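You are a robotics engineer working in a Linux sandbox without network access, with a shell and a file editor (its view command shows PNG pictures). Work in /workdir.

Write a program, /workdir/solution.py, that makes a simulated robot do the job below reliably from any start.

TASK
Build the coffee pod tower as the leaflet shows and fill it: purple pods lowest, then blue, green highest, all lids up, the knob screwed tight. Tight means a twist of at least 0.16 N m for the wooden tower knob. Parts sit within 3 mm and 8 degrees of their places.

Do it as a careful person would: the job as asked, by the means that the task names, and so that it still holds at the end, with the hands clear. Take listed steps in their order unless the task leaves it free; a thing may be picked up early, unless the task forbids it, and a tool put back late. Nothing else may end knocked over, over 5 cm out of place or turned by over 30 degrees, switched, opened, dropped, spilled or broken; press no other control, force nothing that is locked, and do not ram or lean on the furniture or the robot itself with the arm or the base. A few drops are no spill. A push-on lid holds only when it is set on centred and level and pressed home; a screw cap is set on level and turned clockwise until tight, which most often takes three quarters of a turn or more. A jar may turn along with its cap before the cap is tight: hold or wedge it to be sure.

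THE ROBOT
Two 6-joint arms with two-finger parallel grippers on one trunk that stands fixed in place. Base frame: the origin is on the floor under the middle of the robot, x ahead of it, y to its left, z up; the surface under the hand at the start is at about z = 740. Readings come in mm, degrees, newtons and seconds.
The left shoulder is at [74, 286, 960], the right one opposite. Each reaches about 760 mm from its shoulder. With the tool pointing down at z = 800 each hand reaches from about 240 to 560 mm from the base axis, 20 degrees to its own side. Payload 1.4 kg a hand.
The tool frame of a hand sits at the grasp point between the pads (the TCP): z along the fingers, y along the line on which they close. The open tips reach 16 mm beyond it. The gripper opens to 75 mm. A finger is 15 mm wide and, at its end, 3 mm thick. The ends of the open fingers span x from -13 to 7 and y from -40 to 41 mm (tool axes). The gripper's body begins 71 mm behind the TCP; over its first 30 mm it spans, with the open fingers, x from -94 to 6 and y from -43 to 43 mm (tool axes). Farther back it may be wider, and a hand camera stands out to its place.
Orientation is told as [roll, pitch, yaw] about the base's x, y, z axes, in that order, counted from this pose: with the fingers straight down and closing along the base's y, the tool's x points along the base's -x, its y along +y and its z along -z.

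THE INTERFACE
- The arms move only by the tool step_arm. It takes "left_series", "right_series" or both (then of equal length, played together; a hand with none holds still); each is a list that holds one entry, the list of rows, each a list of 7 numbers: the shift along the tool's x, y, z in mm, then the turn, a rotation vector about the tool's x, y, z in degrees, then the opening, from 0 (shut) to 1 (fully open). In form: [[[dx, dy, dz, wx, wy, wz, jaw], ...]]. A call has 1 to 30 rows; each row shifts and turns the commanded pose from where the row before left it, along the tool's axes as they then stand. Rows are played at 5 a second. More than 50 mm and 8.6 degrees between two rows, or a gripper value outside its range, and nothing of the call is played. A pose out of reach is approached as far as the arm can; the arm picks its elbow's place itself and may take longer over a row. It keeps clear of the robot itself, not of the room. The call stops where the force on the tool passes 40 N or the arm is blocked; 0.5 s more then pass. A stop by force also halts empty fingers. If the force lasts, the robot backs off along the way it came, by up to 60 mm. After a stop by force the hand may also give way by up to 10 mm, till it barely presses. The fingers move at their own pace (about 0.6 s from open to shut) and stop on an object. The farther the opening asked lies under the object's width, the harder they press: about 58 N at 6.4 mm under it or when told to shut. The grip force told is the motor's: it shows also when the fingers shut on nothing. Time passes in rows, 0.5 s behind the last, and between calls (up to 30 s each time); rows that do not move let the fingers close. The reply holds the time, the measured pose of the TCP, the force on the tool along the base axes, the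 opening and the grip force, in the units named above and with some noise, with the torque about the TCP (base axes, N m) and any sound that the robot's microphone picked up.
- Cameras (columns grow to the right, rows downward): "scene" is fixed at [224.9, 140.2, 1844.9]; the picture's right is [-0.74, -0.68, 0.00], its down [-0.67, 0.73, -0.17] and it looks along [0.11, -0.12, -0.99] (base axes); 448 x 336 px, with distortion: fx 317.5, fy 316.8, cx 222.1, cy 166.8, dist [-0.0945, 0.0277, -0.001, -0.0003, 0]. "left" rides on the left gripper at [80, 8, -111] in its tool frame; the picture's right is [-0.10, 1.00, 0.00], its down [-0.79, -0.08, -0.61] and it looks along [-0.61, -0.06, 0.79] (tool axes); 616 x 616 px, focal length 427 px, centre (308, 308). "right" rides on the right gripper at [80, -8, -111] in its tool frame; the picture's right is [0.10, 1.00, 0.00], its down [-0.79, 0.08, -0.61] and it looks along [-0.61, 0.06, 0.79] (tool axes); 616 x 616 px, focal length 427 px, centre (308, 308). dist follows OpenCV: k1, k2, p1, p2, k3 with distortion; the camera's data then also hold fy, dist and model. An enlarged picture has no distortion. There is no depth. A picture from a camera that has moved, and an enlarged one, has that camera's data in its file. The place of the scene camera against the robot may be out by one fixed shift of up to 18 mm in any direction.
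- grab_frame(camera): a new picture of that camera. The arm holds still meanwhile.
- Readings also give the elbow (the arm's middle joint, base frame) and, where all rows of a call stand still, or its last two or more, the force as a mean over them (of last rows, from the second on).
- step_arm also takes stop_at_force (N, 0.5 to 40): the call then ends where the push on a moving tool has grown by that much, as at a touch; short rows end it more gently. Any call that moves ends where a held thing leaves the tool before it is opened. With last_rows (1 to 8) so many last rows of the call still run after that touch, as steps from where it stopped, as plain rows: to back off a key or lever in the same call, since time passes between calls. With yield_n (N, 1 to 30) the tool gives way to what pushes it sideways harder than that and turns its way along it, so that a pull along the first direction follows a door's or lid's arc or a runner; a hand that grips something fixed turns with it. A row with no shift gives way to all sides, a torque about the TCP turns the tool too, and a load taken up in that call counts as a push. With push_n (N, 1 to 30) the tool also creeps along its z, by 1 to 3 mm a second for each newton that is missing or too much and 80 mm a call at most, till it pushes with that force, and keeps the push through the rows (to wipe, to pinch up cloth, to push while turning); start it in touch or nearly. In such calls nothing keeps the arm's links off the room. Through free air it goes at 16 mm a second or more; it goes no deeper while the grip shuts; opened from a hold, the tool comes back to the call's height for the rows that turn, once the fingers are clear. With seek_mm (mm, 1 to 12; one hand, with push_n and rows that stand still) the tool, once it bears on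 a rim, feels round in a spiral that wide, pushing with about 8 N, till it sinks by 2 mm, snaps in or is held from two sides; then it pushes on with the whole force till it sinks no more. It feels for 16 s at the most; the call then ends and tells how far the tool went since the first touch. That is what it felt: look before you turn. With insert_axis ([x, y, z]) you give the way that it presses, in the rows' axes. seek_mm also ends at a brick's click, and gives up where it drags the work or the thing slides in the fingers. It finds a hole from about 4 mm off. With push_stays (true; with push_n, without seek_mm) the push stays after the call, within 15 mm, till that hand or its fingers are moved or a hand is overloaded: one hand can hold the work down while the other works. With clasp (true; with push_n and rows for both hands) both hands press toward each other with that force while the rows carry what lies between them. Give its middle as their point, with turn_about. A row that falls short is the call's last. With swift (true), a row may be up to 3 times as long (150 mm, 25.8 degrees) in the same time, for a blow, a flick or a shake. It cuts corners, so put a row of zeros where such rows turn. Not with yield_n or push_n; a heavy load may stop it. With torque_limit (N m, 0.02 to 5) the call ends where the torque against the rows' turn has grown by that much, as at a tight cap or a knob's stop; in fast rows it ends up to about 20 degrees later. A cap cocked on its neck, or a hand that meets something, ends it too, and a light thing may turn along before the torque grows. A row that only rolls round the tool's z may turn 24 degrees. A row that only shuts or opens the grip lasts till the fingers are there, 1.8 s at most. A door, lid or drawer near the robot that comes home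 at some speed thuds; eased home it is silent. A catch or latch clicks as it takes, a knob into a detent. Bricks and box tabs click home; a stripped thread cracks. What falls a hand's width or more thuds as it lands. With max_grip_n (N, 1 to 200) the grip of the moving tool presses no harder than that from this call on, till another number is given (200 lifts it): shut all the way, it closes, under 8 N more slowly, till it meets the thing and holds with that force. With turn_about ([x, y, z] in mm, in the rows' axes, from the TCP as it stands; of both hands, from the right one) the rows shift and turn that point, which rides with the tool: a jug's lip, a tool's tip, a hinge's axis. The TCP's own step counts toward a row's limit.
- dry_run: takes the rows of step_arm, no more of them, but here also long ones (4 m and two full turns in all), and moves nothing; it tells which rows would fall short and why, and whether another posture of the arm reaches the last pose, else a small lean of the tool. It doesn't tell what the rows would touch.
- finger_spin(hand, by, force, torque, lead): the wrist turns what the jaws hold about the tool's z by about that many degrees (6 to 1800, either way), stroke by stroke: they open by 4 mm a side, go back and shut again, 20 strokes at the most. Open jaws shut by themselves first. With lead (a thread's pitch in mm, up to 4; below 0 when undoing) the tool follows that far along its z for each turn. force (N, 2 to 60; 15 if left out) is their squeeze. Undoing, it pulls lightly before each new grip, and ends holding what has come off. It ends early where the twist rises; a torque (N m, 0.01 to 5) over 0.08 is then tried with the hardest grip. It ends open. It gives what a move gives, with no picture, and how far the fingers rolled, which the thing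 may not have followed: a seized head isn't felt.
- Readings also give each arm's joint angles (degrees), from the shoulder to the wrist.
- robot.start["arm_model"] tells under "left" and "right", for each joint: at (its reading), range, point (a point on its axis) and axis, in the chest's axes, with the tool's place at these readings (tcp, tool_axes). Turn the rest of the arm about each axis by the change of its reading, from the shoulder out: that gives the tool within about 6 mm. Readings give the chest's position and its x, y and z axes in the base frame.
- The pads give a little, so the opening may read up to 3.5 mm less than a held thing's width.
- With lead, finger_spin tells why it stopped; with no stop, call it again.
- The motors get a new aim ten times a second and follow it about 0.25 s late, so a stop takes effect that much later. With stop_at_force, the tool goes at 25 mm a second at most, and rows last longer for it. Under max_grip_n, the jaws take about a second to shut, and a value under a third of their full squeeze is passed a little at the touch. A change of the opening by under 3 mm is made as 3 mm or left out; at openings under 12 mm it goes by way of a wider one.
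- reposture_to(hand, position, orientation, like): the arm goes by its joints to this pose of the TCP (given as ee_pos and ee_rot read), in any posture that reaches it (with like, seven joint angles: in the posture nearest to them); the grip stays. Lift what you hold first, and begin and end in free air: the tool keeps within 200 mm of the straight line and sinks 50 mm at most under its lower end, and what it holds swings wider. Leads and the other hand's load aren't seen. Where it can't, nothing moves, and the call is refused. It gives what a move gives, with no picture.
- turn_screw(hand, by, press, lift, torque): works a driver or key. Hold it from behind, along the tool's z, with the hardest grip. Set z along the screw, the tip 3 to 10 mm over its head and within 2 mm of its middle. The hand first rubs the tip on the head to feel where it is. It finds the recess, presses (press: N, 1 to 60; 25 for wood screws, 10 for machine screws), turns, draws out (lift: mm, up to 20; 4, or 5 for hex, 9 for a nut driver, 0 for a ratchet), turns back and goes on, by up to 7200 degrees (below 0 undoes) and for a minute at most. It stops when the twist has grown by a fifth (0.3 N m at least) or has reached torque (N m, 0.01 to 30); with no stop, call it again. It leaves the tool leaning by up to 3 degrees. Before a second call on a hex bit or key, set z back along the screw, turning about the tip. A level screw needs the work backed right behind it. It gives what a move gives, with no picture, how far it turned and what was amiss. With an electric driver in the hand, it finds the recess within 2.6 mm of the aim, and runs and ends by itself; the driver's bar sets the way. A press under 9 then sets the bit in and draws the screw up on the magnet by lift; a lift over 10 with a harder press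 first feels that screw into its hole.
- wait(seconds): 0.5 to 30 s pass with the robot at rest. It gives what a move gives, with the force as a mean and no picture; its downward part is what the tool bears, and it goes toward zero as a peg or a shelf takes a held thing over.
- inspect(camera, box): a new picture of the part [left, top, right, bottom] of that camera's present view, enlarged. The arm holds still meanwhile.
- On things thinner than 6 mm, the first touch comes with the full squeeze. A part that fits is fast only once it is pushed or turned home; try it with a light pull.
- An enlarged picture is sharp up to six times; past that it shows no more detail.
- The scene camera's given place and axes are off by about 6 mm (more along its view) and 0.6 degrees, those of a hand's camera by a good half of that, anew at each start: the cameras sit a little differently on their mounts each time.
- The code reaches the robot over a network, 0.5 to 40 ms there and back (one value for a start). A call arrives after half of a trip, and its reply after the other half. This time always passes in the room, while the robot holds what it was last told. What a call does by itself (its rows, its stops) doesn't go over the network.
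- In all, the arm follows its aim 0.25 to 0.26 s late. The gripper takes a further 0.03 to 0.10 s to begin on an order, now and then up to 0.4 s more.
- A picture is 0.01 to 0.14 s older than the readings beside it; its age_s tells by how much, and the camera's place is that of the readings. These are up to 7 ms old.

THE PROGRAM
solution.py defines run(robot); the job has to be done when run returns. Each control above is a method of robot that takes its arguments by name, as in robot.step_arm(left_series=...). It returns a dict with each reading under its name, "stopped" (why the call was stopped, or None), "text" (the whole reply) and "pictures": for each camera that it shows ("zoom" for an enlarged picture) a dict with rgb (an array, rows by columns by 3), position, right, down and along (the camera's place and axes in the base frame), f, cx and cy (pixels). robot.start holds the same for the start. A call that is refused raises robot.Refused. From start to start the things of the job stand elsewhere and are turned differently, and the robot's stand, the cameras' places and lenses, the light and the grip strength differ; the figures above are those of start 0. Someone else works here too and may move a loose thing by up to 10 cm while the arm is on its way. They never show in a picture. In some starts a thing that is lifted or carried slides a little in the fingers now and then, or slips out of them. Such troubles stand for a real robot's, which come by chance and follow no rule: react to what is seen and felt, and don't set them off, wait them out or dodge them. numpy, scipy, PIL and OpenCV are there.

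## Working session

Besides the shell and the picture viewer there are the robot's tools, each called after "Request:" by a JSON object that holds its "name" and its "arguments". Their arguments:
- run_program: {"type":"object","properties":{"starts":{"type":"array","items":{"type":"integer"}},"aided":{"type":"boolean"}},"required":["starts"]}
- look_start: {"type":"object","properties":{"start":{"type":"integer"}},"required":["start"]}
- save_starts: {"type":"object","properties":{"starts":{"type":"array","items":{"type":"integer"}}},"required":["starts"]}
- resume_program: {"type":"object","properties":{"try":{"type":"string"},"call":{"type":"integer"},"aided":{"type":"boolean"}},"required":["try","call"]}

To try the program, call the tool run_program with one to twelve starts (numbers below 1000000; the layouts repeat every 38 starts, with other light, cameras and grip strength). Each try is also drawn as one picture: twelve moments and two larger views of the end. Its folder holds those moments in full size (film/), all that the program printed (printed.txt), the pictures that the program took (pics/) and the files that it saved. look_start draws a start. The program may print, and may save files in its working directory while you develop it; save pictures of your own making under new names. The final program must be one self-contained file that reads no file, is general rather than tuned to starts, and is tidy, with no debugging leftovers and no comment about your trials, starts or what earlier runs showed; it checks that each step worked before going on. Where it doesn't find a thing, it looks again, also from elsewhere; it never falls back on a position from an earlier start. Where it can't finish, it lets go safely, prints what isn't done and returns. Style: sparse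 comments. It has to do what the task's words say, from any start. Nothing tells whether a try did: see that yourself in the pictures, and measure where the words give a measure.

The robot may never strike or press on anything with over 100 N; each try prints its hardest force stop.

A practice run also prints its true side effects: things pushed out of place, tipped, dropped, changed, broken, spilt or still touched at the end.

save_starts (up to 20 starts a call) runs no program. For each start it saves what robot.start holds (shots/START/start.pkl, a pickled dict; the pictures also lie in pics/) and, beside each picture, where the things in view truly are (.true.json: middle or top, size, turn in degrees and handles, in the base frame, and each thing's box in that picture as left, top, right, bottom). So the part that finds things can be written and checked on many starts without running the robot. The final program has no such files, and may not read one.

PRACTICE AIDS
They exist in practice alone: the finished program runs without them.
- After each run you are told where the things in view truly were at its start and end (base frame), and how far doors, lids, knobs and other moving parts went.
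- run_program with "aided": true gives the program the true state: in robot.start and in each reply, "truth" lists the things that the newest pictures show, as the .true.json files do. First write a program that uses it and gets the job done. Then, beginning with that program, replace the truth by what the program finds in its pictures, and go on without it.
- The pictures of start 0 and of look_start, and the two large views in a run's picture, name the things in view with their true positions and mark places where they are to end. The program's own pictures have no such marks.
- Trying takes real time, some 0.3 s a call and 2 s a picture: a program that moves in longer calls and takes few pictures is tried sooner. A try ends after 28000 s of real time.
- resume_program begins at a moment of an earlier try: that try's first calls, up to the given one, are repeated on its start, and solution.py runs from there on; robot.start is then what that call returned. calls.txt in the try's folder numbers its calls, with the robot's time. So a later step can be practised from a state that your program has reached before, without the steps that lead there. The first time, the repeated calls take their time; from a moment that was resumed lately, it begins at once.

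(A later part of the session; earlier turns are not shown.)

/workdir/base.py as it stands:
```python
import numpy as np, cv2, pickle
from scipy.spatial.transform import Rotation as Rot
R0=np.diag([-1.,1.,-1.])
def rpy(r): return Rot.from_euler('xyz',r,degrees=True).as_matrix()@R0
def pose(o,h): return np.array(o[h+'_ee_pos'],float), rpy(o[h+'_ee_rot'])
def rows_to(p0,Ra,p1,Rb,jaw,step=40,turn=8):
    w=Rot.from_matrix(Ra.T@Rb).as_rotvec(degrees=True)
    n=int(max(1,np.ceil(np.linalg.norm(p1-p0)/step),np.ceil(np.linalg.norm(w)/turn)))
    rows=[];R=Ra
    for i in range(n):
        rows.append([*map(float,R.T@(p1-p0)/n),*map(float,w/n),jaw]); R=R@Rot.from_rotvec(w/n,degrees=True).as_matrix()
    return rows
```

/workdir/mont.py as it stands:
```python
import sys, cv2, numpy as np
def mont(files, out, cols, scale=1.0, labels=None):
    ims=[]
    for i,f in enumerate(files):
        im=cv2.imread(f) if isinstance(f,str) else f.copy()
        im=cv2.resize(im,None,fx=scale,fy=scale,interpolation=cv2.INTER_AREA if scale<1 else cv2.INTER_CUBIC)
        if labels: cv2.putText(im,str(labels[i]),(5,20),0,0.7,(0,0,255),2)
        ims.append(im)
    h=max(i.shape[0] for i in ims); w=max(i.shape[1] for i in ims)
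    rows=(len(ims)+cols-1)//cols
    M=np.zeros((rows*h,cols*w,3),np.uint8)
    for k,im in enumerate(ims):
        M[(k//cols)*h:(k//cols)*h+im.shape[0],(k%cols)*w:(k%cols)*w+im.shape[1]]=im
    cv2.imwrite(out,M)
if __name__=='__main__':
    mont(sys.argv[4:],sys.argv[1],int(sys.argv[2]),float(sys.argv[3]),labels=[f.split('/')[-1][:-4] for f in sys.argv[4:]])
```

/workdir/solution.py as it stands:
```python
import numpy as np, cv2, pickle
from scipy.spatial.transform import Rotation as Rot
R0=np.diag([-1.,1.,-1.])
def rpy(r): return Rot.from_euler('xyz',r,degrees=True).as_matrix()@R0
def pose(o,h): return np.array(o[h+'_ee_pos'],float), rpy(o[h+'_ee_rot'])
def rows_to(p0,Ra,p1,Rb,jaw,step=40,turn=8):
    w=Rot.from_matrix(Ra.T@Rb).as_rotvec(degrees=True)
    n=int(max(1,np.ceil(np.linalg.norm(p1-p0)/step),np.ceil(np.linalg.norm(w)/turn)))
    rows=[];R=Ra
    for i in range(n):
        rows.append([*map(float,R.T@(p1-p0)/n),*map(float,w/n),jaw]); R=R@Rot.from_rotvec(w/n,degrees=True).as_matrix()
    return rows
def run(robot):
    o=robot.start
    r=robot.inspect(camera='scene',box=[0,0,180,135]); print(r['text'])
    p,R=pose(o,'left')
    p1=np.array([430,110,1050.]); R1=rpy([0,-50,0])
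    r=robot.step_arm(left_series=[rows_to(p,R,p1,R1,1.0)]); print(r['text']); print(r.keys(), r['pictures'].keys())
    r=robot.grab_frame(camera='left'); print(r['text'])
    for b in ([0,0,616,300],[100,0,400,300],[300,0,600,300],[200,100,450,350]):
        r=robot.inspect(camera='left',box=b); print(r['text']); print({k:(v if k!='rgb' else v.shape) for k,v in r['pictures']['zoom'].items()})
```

View /workdir/runs/004_start0/film.png

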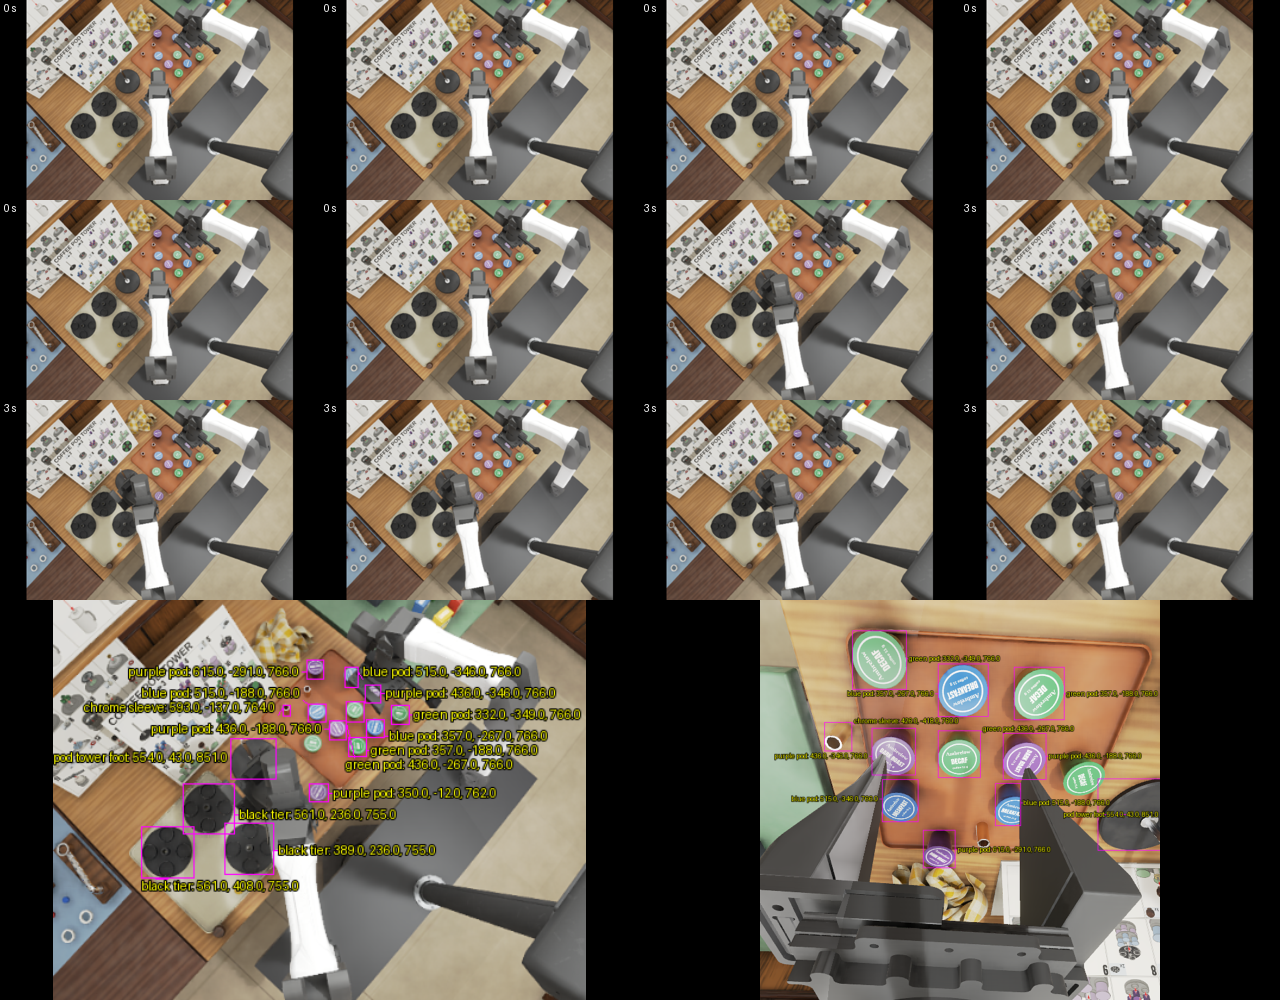

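```bash
cd /workdir; python3 -c "
import cv2
from mont import mont
d='runs/004_start0/pics/'
mont([cv2.imread(d+f)[::-1,::-1] for f in ['003_left.png','005_zoom.png','006_zoom.png','007_zoom.png']]+[d+'001_zoom.png'],'view/a.png',3,1)
"
```

```text
(no output)
```

View /workdir/view/a.png

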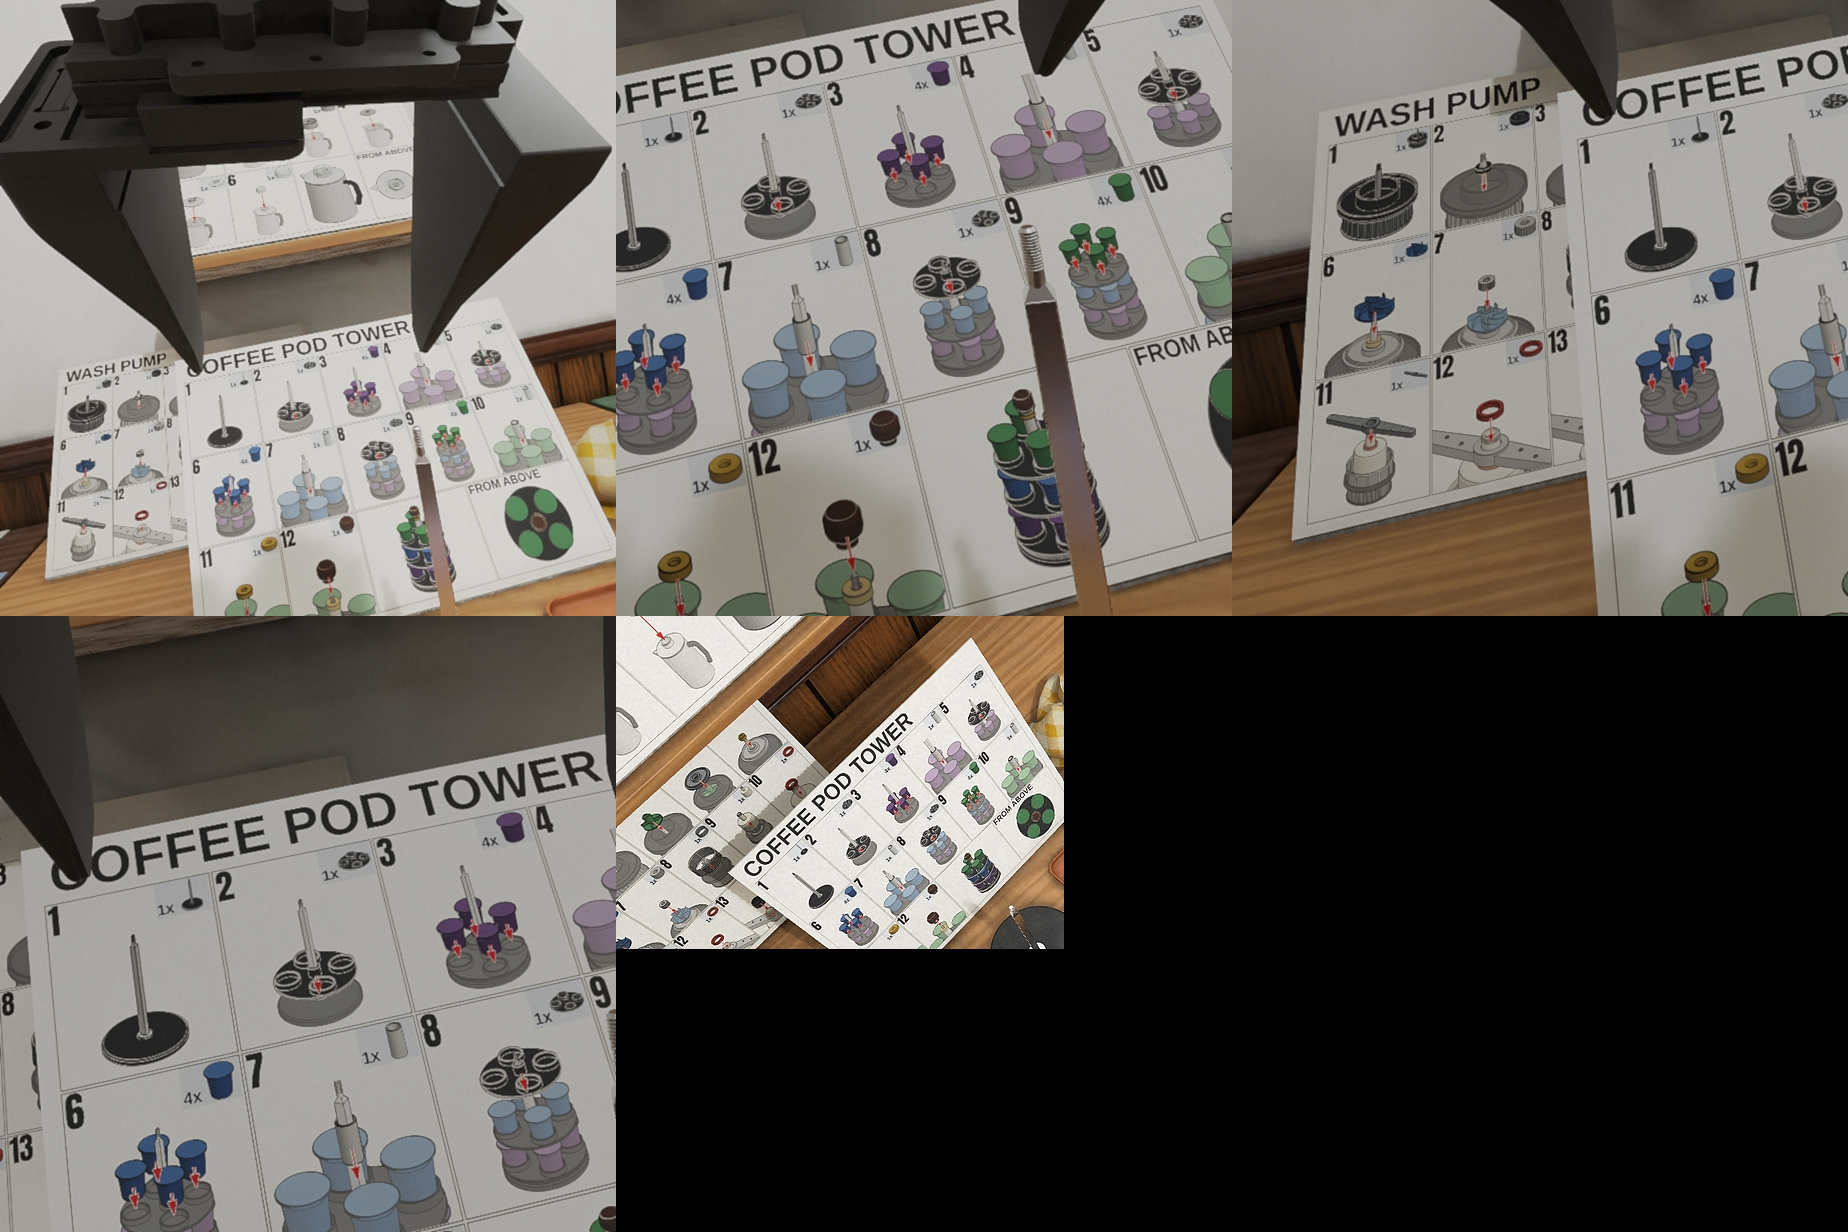

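```bash
cd /workdir; cat >> base.py <<'E'
class Dev:
    def __init__(s,robot):
        s.r=robot; s.o=robot.start; s.cmd={h:pose(s.o,h) for h in ('left','right')}; s.jaw={'left':1.0,'right':1.0}; s.log=[]
    def go(s,h,p,r,jaw=None,**k):
        if jaw is not None: s.jaw[h]=jaw
        R=rpy(r) if np.ndim(r)==1 else r; p=np.array(p,float)
        rows=rows_to(*s.cmd[h],p,R,s.jaw[h],k.pop('step',40))
        while rows:
            s.o=s.r.step_arm(**{h+'_series':[rows[:30]]},**k); rows=rows[30:]
        s.cmd[h]=(p,R); pm,Rm=pose(s.o,h)
        print(h,'go',p,np.round(r,1) if np.ndim(r)==1 else '','err',np.round(pm-p,1),np.round(Rot.from_matrix(Rm@R.T).as_rotvec(degrees=True),1),'F',s.o[h+'_force'],'q',s.o[h+'_joint angles'],s.o['stopped'])
        return s.o
    def pic(s,h,box=None,tag=''):
        o=s.r.grab_frame(camera=h) if box is None else s.r.inspect(camera=h,box=box)
        p=o['pictures'][h if box is None else 'zoom']
        s.log.append(dict(cam=h,pic=p,o={k:v for k,v in s.o.items() if k!='pictures'},o2={k:v for k,v in o.items() if k!='pictures'},cmd=dict(s.cmd),tag=tag,box=box))
        return p
    def save(s,name='log.pkl'):
        pickle.dump(dict(start=s.r.start,log=s.log),open(name,'wb'))
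E
cat base.py > solution.py; cat >> solution.py <<'E'
def run(robot):
    d=Dev(robot)
    o=robot.grab_frame(camera='left'); print(o.keys())
    d.go('left',[300,236,930],[0,0,0]); d.pic('left')
    d.go('left',[389,236,870],[0,0,0]); d.pic('left'); d.pic('left',[208,108,408,308])
    d.go('left',[389,236,830],[0,30,0]); d.pic('left'); d.pic('left',[208,208,408,408])
    d.go('left',[389,236,900],[0,0,0])
    d.go('left',[370,430,900],[0,0,0]); d.pic('left')
    d.go('left',[370,430,860],[0,-30,0]); d.pic('left')
    d.go('left',[370,430,1000],[0,0,0])
    d.go('left',[370,150,1000],[0,0,0])
    d.go('left',[400,60,880],[0,-30,0]); d.pic('left'); d.pic('left',[208,108,408,308])
    d.go('left',[450,43,990],[0,-30,0]); d.pic('left'); d.pic('left',[208,208,408,408])
    d.go('left',[350,100,1050],[0,0,0])
    d.go('right',[350,-274,1150],[0,0,0])
    d.go('right',[330,-130,1130],[50,0,0]); d.pic('right')
    d.go('right',[380,-130,1100],[0,-45,90]); d.pic('right')
    d.go('left',[350,130,1050],[0,0,90]); d.pic('right')
    d.go('left',[350,130,1050],[0,0,-60]); d.pic('right')
    d.save()
E
```

```text
(no output)
```

Request:
{"name": "run_program", "arguments": {"starts": [0], "aided": true}}

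```text
start 0: the program ran to its end; ended at 30 s after 32 calls; force stops 0; side effects: none; picture: runs/005_start0/film.png
truly, at the start (base frame, mm): pod tower foot middle [554.0, 43.0, 851.0], turned -107.0 degrees; black tier middle [561.0, 408.0, 755.0], turned -90.0 degrees; purple pod middle [350.0, -12.0, 762.0], turned -76.0 degrees; purple pod middle [436.0, -188.0, 766.0], turned -20.0 degrees; purple pod middle [436.0, -346.0, 766.0], turned 50.0 degrees; purple pod middle [615.0, -291.0, 766.0], turned 49.0 degrees; chrome sleeve middle [593.0, -137.0, 764.0], turned -90.0 degrees; black tier middle [561.0, 236.0, 755.0], turned -90.0 degrees; blue pod middle [357.0, -267.0, 766.0], turned -65.0 degrees; blue pod middle [366.0, 75.0, 762.0], turned 19.0 degrees; blue pod middle [515.0, -188.0, 766.0], turned 75.0 degrees; blue pod middle [515.0, -346.0, 766.0], turned 145.0 degrees; chrome sleeve middle [426.0, -418.0, 760.0], turned -28.0 degrees; black tier middle [389.0, 236.0, 755.0], turned -90.0 degrees; green pod middle [357.0, -188.0, 766.0], turned -40.0 degrees; green pod middle [332.0, -349.0, 766.0], turned -147.0 degrees
truly, at the end (base frame, mm): pod tower foot middle [554.0, 43.0, 851.0], turned -107.0 degrees; black tier middle [561.0, 408.0, 755.0], turned -90.0 degrees; purple pod middle [350.0, -12.0, 762.0], turned -76.0 degrees; purple pod middle [436.0, -188.0, 766.0], turned -20.0 degrees; purple pod middle [615.0, -291.0, 766.0], turned 49.0 degrees; chrome sleeve middle [593.0, -137.0, 764.0], turned -90.0 degrees; black tier middle [561.0, 236.0, 755.0], turned -90.0 degrees; blue pod middle [357.0, -267.0, 766.0], turned -65.0 degrees; blue pod middle [366.0, 75.0, 762.0], turned 19.0 degrees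; blue pod middle [515.0, -188.0, 766.0], turned 75.0 degrees; blue pod middle [515.0, -346.0, 766.0], turned 145.0 degrees; black tier middle [389.0, 236.0, 755.0], turned -90.0 degrees; green pod middle [357.0, -188.0, 766.0], turned -40.0 degrees; green pod middle [332.0, -349.0, 766.0], turned -147.0 degrees; green pod middle [458.0, -107.0, 766.0], turned 30.0 degrees; chrome sleeve middle [586.0, -222.0, 764.0], turned -33.0 degrees
dict_keys(['stopped', 'text', 'taken', 'truth', 'pictures'])
left go [300. 236. 930.] [0 0 0] err [ 0.3  1.5 -1.3] [0.4 0.2 0.2] F [2.6, -0.2, 0.3] q [12.6, 5.6, 0.0, 110.4, 64.2, 90.3, 12.8] None
left go [389. 236. 870.] [0 0 0] err [-1.3 -0.4  1.4] [ 0.3 -0.1  0.1] F [-5.0, 0.5, -0.5] q [10.0, 26.8, 0.0, 96.4, 56.7, 90.4, 10.1] None
left go [389. 236. 830.] [ 0 30  0] err [-0.1  1.4  1.8] [ 0.3 -1.3  0.1] F [-6.8, 0.7, 0.3] q [8.0, 58.9, 0.0, 62.0, 87.5, 86.3, 7.2] None
left go [389. 236. 900.] [0 0 0] err [-0.9  1.   0.1] [-0.4 -0.9 -0.2] F [2.8, -0.1, 0.0] q [9.6, 24.2, 0.0, 93.2, 61.6, 89.8, 9.3] None
left go [370. 430. 900.] [0 0 0] err [-2.   1.2  2.5] [ 0.3 -1.1  0. ] F [-3.1, -2.6, -1.7] q [-20.5, 23.6, 0.0, 93.6, 61.7, 89.9, -20.5] None
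left go [370. 430. 860.] [  0 -30   0] err [-1.7 -0.3  0.2] [ 0.1 -0.9  0.1] F [3.4, 0.6, -1.0] q [-26.4, 4.7, 0.0, 130.7, 16.4, 76.9, -23.0] None
left go [ 370.  430. 1000.] [0 0 0] err [-5.6  0.9  2.5] [-0.3 -1.2  0.2] F [-4.6, -2.6, -2.6] q [-20.9, 22.0, 0.0, 72.9, 84.1, 89.3, -20.7] None
left go [ 370.  150. 1000.] [0 0 0] err [-2.1 -2.8  0.3] [-0.7 -1.5 -0. ] F [-0.5, 0.2, -0.6] q [23.5, 24.1, 0.0, 70.4, 83.9, 90.0, 23.5] None
left go [400.  60. 880.] [  0 -30   0] err [ 2.  -2.5  5.2] [-0.5 -1.2 -0.2] F [1.2, -0.7, 0.8] q [39.4, 20.5, 0.0, 104.3, 29.9, 108.7, 35.1] None
left go [450.  43. 990.] [  0 -30   0] err [-3.3 -0.2  4.6] [-0.3 -1.4  0. ] F [1.6, -1.4, 0.6] q [37.2, 27.3, 0.0, 69.3, 57.4, 108.2, 33.0] None
left go [ 350.  100. 1050.] [0 0 0] err [ 25.6 -17.1 -17.5] [ -0.2 -10.   -0. ] F [-0.6, 0.9, -1.1] q [33.2, 28.6, 0.0, 55.4, 87.5, 95.3, 32.9] None
right go [ 350. -274. 1150.] [0 0 0] err [   0.4    0.8 -122.9] [ 0.4 -0.6  0.1] F [-4.5, -1.3, -3.2] q [4.4, 14.5, 0.0, 77.2, 87.6, 89.6, 4.3] None
right go [ 330. -130. 1130.] [50  0  0] err [-3.000e-01  1.000e-01 -1.219e+02] [ 0.1 -0.1  0.1] F [0.3, -0.7, 1.0] q [7.7, 7.6, 0.0, 103.8, 59.5, 40.5, 11.7] None
right go [ 380. -130. 1100.] [  0 -45  90] err [  -0.5    0.3 -121.4] [0.2 0.  0. ] F [1.4, 0.0, 0.7] q [14.6, 8.9, 0.0, 99.9, 57.0, 46.6, -69.7] None
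left go [ 350.  130. 1050.] [ 0  0 90] err [ 25.5 -16.3 -19.3] [ 0.3 -9.5 -0.1] F [2.1, -0.8, 1.6] q [26.4, 9.4, 0.0, 83.4, 78.8, 94.4, 115.9] None
left go [ 350.  130. 1050.] [  0   0 -60] err [ 25.7 -15.9 -19.5] [ 0.2 -9.5  0.5] F [-3.5, 2.5, -3.5] q [35.8, 25.0, 0.0, 62.2, 85.3, 95.7, -24.0] None
```

```bash
cd /workdir; ls runs/005_start0/ runs/005_start0/pics | tr '\n' ' '; python3 -c "
import cv2,pickle
from mont import mont
L=pickle.load(open('runs/005_start0/log.pkl','rb'))['log']
ims=[l['pic']['rgb'][:,:,::-1] for l in L]
mont(ims[:6],'view/a.png',3,1)
mont(ims[6:12],'view/b.png',3,1)
mont(ims[12:],'view/c.png',3,1)
"
```

```text
runs/005_start0/: calls.txt film film.png log.pkl pics printed.txt solution.py  runs/005_start0/pics: 000_left.json 000_left.png 000_right.json 000_right.png 000_scene.json 000_scene.png 001_left.json 001_left.png 003_left.json 003_left.png 005_left.json 005_left.png 006_zoom.json 006_zoom.png 008_left.json 008_left.png 009_zoom.json 009_zoom.png 013_left.json 013_left.png 015_left.json 015_left.png 020_left.json 020_left.png 021_zoom.json 021_zoom.png 023_left.json 023_left.png 024_zoom.json 024_zoom.png 029_right.json 029_right.png 031_right.json 031_right.png 034_right.json 034_right.png 036_right.json 036_right.png 
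```

View /workdir/view/a.png

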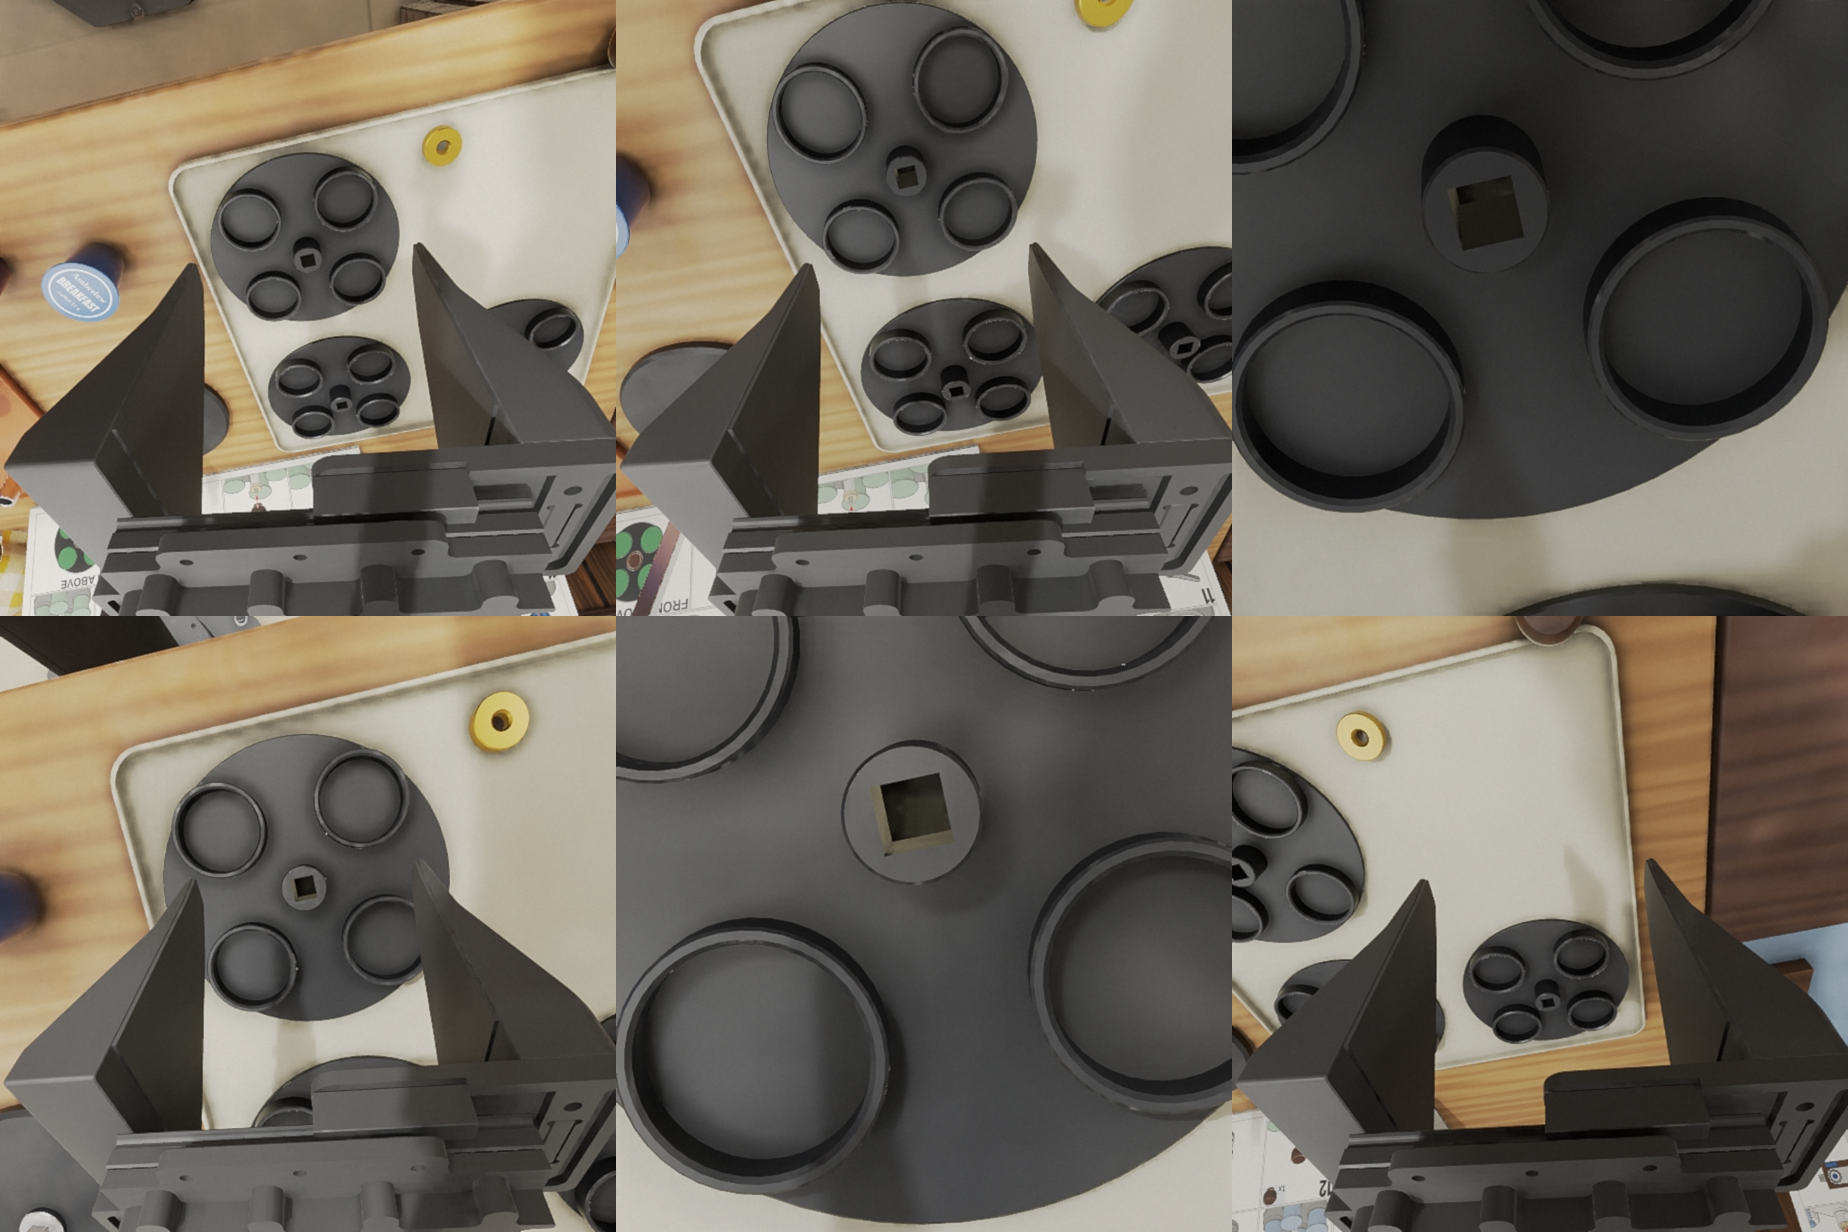

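View /workdir/view/b.png

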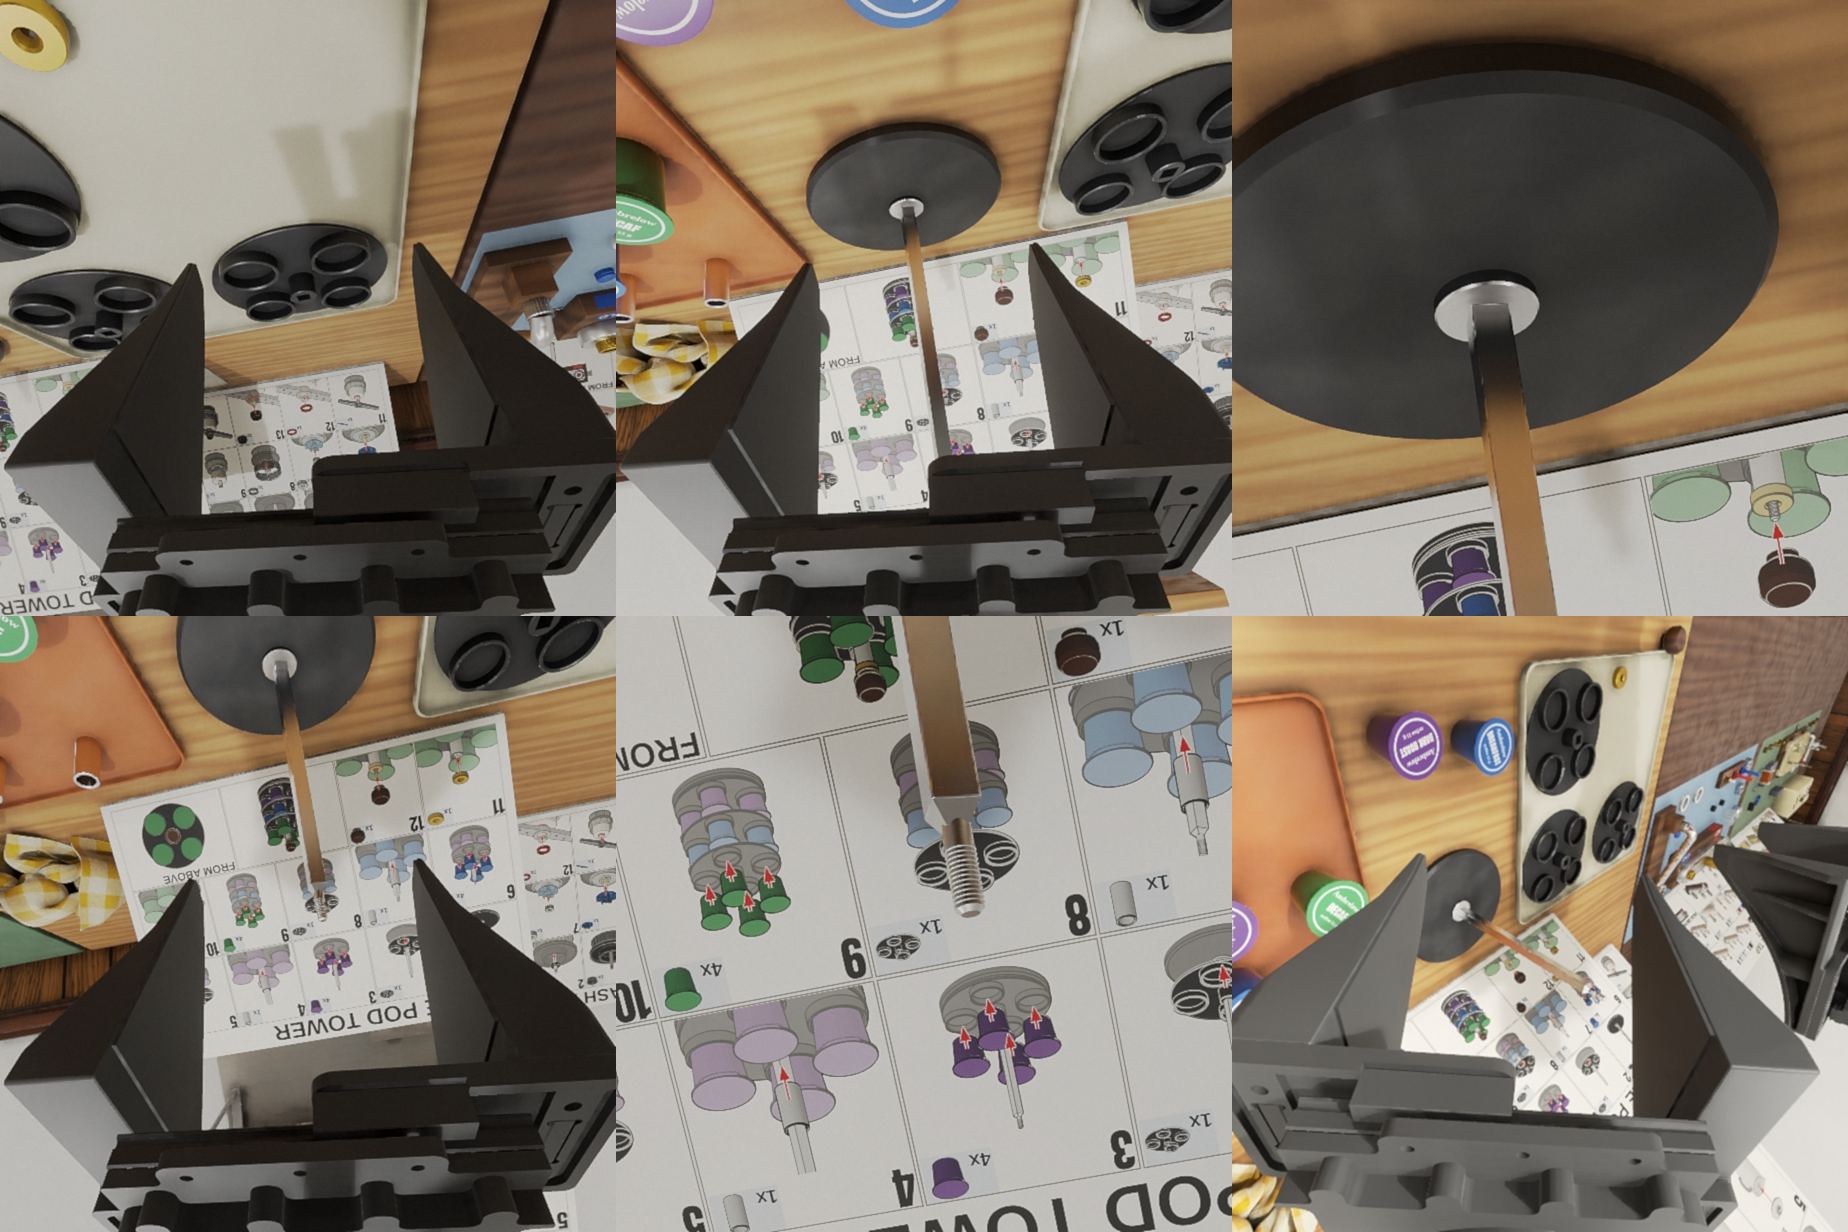

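View /workdir/view/c.png

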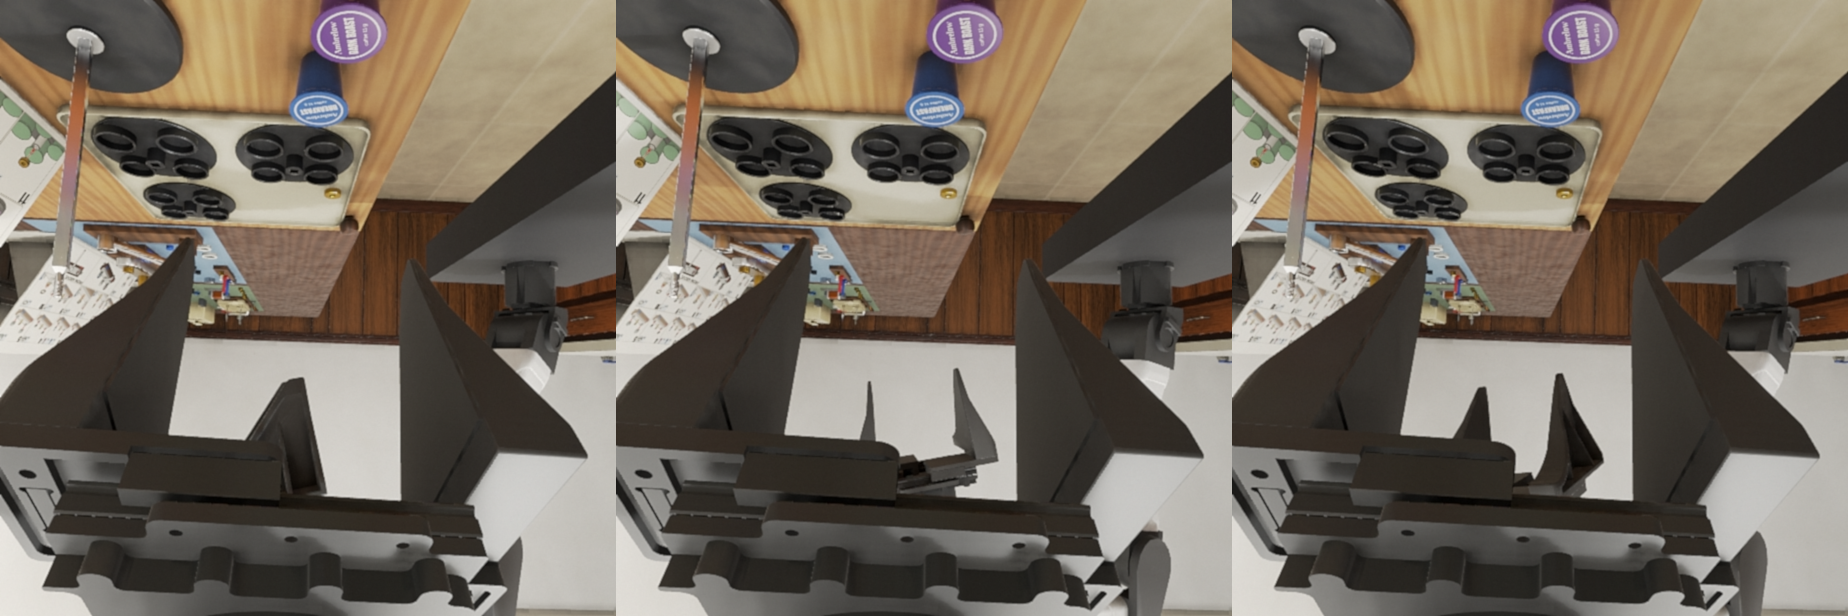

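```bash
cd /workdir; cat > kin.py <<'E'
import numpy as np
from scipy.spatial.transform import Rotation as Rot
J=[0,1,3,4,5,6]
def rv(w):
    t=np.linalg.norm(w)
    if t<1e-12: return np.eye(3)
    k=w/t; K=np.array([[0,-k[2],k[1]],[k[2],0,-k[0]],[-k[1],k[0],0]])
    return np.eye(3)+np.sin(t)*K+(1-np.cos(t))*K@K
class Kin:
    def __init__(s,m,chest=(0,0,960.)):
        s.q0=np.radians(np.array(m['at'])[J]); s.lim=np.radians(np.array(m['range'])[J])
        s.pt=np.array(m['point'])[J]+chest; s.ax=np.array(m['axis'])[J]; s.ax/=np.linalg.norm(s.ax,axis=1)[:,None]
        s.p0=np.array(m['tcp'])+chest; u,_,v=np.linalg.svd(np.array(m['tool_axes']).T); s.R0=u@v
    def chain(s,q):
        R=np.eye(3); t=np.zeros(3); P=[];A=[];F=[]
        for i in range(6):
            P.append(R@s.pt[i]+t); A.append(R@s.ax[i])
            Ri=rv(s.ax[i]*(q[i]-s.q0[i])); t=t+R@(s.pt[i]-Ri@s.pt[i]); R=R@Ri; F.append((R,t))
        return R@s.p0+t,R@s.R0,np.array(P),np.array(A),F
    def fk(s,q): return s.chain(q)[:2]
    def jac(s,q):
        p,R,P,A,_=s.chain(q); return p,R,np.vstack([np.cross(A,p-P).T,A.T])
    def ik(s,p,R,q):
        q=np.array(q,float)
        for i in range(60):
            p1,R1,Jm=s.jac(q); e=np.r_[p-p1,Rot.from_matrix(R@R1.T).as_rotvec()]
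            W=np.array([1,1,1,200,200,200.])
            if np.abs(e*W).max()<1e-3: break
            Jw=Jm*W[:,None]; dq=np.linalg.solve(Jw.T@Jw+np.eye(6)*4,Jw.T@(e*W)); q+=dq*min(1,0.4/np.abs(dq).max())
        return q,np.abs(e*W).max()
def qof(o,h): return np.radians(np.array(o[h+'_joint angles'])[J])
E
python3 - <<'E'
import pickle,numpy as np
np.set_printoptions(precision=2,suppress=True,linewidth=200)
from kin import *
from base import *
D=pickle.load(open('runs/005_start0/log.pkl','rb'))
K={h:Kin(D['start']['arm_model'][h]) for h in ('left','right')}
for l in D['log']:
    h=l['cam']; o=l['o']; q=qof(o,h); p,R=K[h].fk(q); pm,Rm=pose(o,h)
    c=l['pic']; Rc=np.array([c['right'],c['down'],c['along']]).T
    qc,e=K[h].ik(*l['cmd'][h],q)
    print(h,p-pm,Rot.from_matrix(R@Rm.T).as_rotvec(degrees=True),'cam',Rm.T@(c['position']-pm),Rot.from_matrix(Rm.T@Rc).as_rotvec(degrees=True),'dq',np.degrees(q-qc))
for h in K:
    p,R,P,A,_=K[h].chain(np.radians([0,0,90,90,90,0])); print(h,p,R,P,A,sep='\n')
for i in (1,2,3):
  s=pickle.load(open(f'shots/{i}/start.pkl','rb'))
  for h in K:
    k=Kin(s['arm_model'][h]); p,R,P,A,_=k.chain(np.radians([0,0,90,90,90,0])); 
    c=s['pictures'][h]; Rc=np.array([c['right'],c['down'],c['along']]).T; pm,Rm=pose(s,h)
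    print(i,h,p,Rot.from_matrix(R@R0).as_rotvec(degrees=True),c['f'],c['cx'],c['cy'],c['rgb'].shape,Rm.T@(c['position']-pm),Rot.from_matrix(Rm.T@Rc).as_rotvec(degrees=True))
for i in range(38):
  s=pickle.load(open(f'shots/{i}/start.pkl','rb')); print([(s['pictures'][h]['f'],'dist' in s['pictures'][h]) for h in K],end='')
E
```

```text
left [ 0.34 -0.4   0.34] [-0.06 -0.08 -0.  ] cam [  79.76    9.06 -111.66] [-28.32 -31.27  91.77] dq [-0.1   0.3  -0.08 -0.02  0.3   0.1 ]
left [ 0.12 -0.08 -0.18] [ 0.07 -0.07 -0.  ] cam [  79.99    8.92 -111.39] [-28.39 -31.26  91.77] dq [ 0.27 -0.42  0.3   0.01  0.4   0.36]
left [ 0.12 -0.08 -0.18] [ 0.07 -0.07 -0.  ] cam [  79.99    9.12 -111.49] [-28.39 -31.25  91.75] dq [ 0.27 -0.42  0.3   0.01  0.4   0.36]
left [ 0.29 -0.08  0.16] [-0.08 -0.09  0.03] cam [  80.      9.44 -111.77] [-28.27 -31.31  91.74] dq [-0.09 -1.75  2.05 -1.66  0.33  0.18]
left [ 0.29 -0.08  0.16] [-0.08 -0.09  0.03] cam [  80.      9.64 -111.77] [-28.26 -31.34  91.72] dq [-0.09 -1.75  2.05 -1.66  0.33  0.18]
left [ 0.03  0.07 -0.32] [-0.01  0.03 -0.01] cam [  79.88    9.18 -111.31] [-28.32 -31.3   91.73] dq [-0.33 -1.45  1.41 -1.06 -0.1  -0.33]
left [0.34 0.07 0.05] [-0.04  0.03  0.05] cam [  79.44    9.09 -111.04] [-28.3  -31.26  91.8 ] dq [-0.26 -0.83  1.17 -1.15 -0.38  0.03]
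left [-0.54 -0.   -0.53] [0.02 0.11 0.  ] cam [  79.51    9.15 -111.62] [-28.27 -31.26  91.76] dq [ 0.27 -0.68  0.18 -0.69  0.3  -0.07]
left [-0.54 -0.   -0.53] [0.02 0.11 0.  ] cam [  79.46    9.25 -111.71] [-28.26 -31.25  91.75] dq [ 0.27 -0.68  0.18 -0.69  0.3  -0.07]
left [-0.14  0.4   0.01] [ 0.06  0.03 -0.07] cam [  79.46    9.06 -111.46] [-28.33 -31.36  91.78] dq [ 0.51 -1.95  2.28 -1.49  0.82  0.17]
left [-0.14  0.4   0.01] [ 0.06  0.03 -0.07] cam [  79.25    9.46 -111.22] [-28.37 -31.29  91.71] dq [ 0.51 -1.95  2.28 -1.49  0.82  0.17]
right [ 0.11 -0.16  0.2 ] [ 0.01 -0.06  0.03] cam [  81.25   -8.55 -111.16] [-30.49 -27.7   81.18] dq [ -0.02  -3.28  32.   -28.73  -0.11  -0.21]
right [-0.    0.08  0.01] [ 0.02  0.05 -0.  ] cam [  80.93   -7.   -110.73] [-30.64 -27.7   81.27] dq [ -0.02  -4.87  34.25 -29.43  -0.22   0.06]
right [0.02 0.18 0.11] [ 0.02 -0.02 -0.02] cam [  80.84   -7.09 -110.67] [-30.63 -27.7   81.18] dq [ -0.02  -4.87  34.25 -29.43  -0.22   0.16]
right [0.12 0.18 0.21] [ 0.02 -0.02 -0.12] cam [  80.78   -6.85 -110.75] [-30.56 -27.77  81.22] dq [ -0.02  -4.87  34.25 -29.43  -0.22   0.16]
left
[ 281.03  299.98 1043.67]
[[-1.  0.  0.]
 [ 0.  1. -0.]
 [-0. -0. -1.]]
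[[  60.    300.    919.1 ]
 [  79.94  299.97  960.  ]
 [  79.99  300.01 1223.97]
 [ 324.98  299.95 1284.03]
 [ 364.46  299.97 1210.  ]
 [ 324.99  299.93 1174.73]]
[[ 0.  0. -1.]
 [ 0.  1.  0.]
 [ 0.  1.  0.]
 [ 0.  1.  0.]
 [ 1. -0.  0.]
 [-0.  0.  1.]]
right
[ 281.03 -300.05 1043.7 ]
[[-1.  0.  0.]
 [ 0.  1. -0.]
 [-0. -0. -1.]]
[[  60.   -300.    919.1 ]
 [  79.96 -300.    960.  ]
 [  80.   -299.99 1224.  ]
 [ 325.01 -299.94 1284.09]
 [ 364.43 -300.03 1210.09]
 [ 324.95 -300.   1174.79]]
[[ 0.  0.  1.]
 [ 0.  1.  0.]
 [ 0.  1. -0.]
 [ 0.  1. -0.]
 [-1.  0. -0.]
 [ 0. -0. -1.]]
1 left [ 281.02  300.02 1043.66] [-0.  0. -0.] 426.8 308.0 308.0 (616, 616, 3) [  79.66    6.9  -111.69] [-28.47 -31.33  91.8 ]
1 right [ 281.03 -299.95 1043.7 ] [ 0.01  0.01 -0.  ] 426.8 308.0 308.0 (616, 616, 3) [  80.49   -7.08 -110.51] [-30.68 -27.76  81.13]
2 left [ 281.02  300.03 1043.71] [-0.   -0.   -0.01] 426.8 308.0 308.0 (616, 616, 3) [  81.55    6.84 -111.59] [-28.46 -31.27  91.83]
2 right [ 281.   -300.08 1043.78] [-0. -0. -0.] 426.8 308.0 308.0 (616, 616, 3) [  79.67   -7.67 -110.18] [-30.57 -27.69  81.1 ]
3 left [ 281.06  299.98 1043.73] [ 0.   -0.01  0.  ] 426.8 308.0 308.0 (616, 616, 3) [  80.42    9.14 -111.39] [-28.37 -31.22  91.87]
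3 right [ 280.98 -299.98 1043.66] [ 0.01 -0.01 -0.01] 426.8 308.0 308.0 (616, 616, 3) [  81.08   -8.67 -110.36] [-30.58 -27.65  81.16]
[(426.8, False), (426.8, False)][(426.8, False), (426.8, False)][(426.8, False), (426.8, False)][(426.8, False), (426.8, False)][(426.8, False), (426.8, False)][(426.8, False), (426.8, False)][(426.8, False), (426.8, False)][(426.8, False), (426.8, False)][(426.8, False), (426.8, False)][(426.8, False), (426.8, False)][(426.8, False), (426.8, False)][(426.8, False), (426.8, False)][(426.8, False), (426.8, False)][(426.8, False), (426.8, False)][(426.8, False), (426.8, False)][(426.8, False), (426.8, False)][(426.8, False), (426.8, False)][(426.8, False), (426.8, False)][(426.8, False), (426.8, False)][(426.8, False), (426.8, False)][(426.8, False), (426.8, False)][(426.8, False), (426.8, False)][(426.8, False), (426.8, False)][(426.8, False), (426.8, False)][(426.8, False), (426.8, False)][(426.8, False), (426.8, False)][(426.8, False), (426.8, False)][(426.8, False), (426.8, False)][(426.8, False), (426.8, False)][(426.8, False), (426.8, False)][(426.8, False), (426.8, False)][(426.8, False), (426.8, False)][(426.8, False), (426.8, False)][(426.8, False), (426.8, False)][(426.8, False), (426.8, False)][(426.8, False), (426.8, False)][(426.8, False), (426.8, False)][(426.8, False), (426.8, False)]
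```

```bash
cd /workdir; cat base.py kin.py > solution.py; cat >> solution.py <<'E'
def run(robot):
    d=Dev(robot); rng=np.random.default_rng(1)
    K={h:Kin(robot.start['arm_model'][h]) for h in ('left','right')}
    T=robot.start['truth']; T=T['things'] if isinstance(T,dict) else T
    foot=[np.array(t['centre']) for t in T if 'foot' in t['name']][0]
    def ok(h,p,R,q):
        q,e=K[h].ik(p,R,q)
        return e<0.1 and (q>K[h].lim[:,0]+0.04).all() and (q<K[h].lim[:,1]-0.04).all(),q
    def safe(h,p,R):
        sg=1 if h=='left' else -1
        for loc in ([0,0,16],[80,0,-111],[-94,0,-71],[-44,0,-130],[0,60,-60],[0,-60,-60]):
            w=p+R@np.array(loc)
            if w[2]<815 or w[0]>foot[0]+110 or w[0]<170: return False
            if sg*(w[1]-foot[1])<70 and w[2]<985: return False
        return True
    def path(h,a,b,q):
        for t in np.linspace(0,1,12):
            p=a[0]+(b[0]-a[0])*t; R=a[1]@rv(Rot.from_matrix(a[1].T@b[1]).as_rotvec()*t)
            g,q=ok(h,p,R,q)
            if not g or (t>0.5 and not safe(h,p,R)): return False
        return True
    d.go('right',[300,-400,950],[0,0,0]); d.go('left',[330,300,950],[0,0,0])
    for h,sg in (('left',1),('right',-1)):
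        n=0
        while n<40:
            p=np.array([rng.uniform(280,600),foot[1]+sg*rng.uniform(100,400),rng.uniform(840,990)])
            r=[rng.uniform(-20,20),rng.uniform(-25,25),rng.uniform(-125,125)]; R=rpy(r)
            c=p+R@[80,0,-111]; v=R@[-0.35,0,0.93]; g=c+v*(760-c[2])/v[2]
            if not(foot[0]-200<g[0]<foot[0]+40 and 130<sg*(g[1]-foot[1])<390): continue
            if not path(h,d.cmd[h],(p,R),qof(d.o,h)): continue
            if not all(safe(h,d.cmd[h][0]+(p-d.cmd[h][0])*t,d.cmd[h][1]@rv(Rot.from_matrix(d.cmd[h][1].T@R).as_rotvec()*t)) for t in np.linspace(0,1,10)): continue
            d.go(h,p,r); d.pic(h); n+=1
            if n%8==0:
                for s_ in (1,-1):
                    q=qof(d.o,h)+s_*np.radians([2,2,-2,3,3,4]); a=K[h].fk(q)
                    if ok(h,*a,q)[0] and safe(h,*a):
                        d.go(h,*a); d.go(h,p,r); d.pic(h,tag='rep')
    d.save()
E
```

```text
(no output)
```

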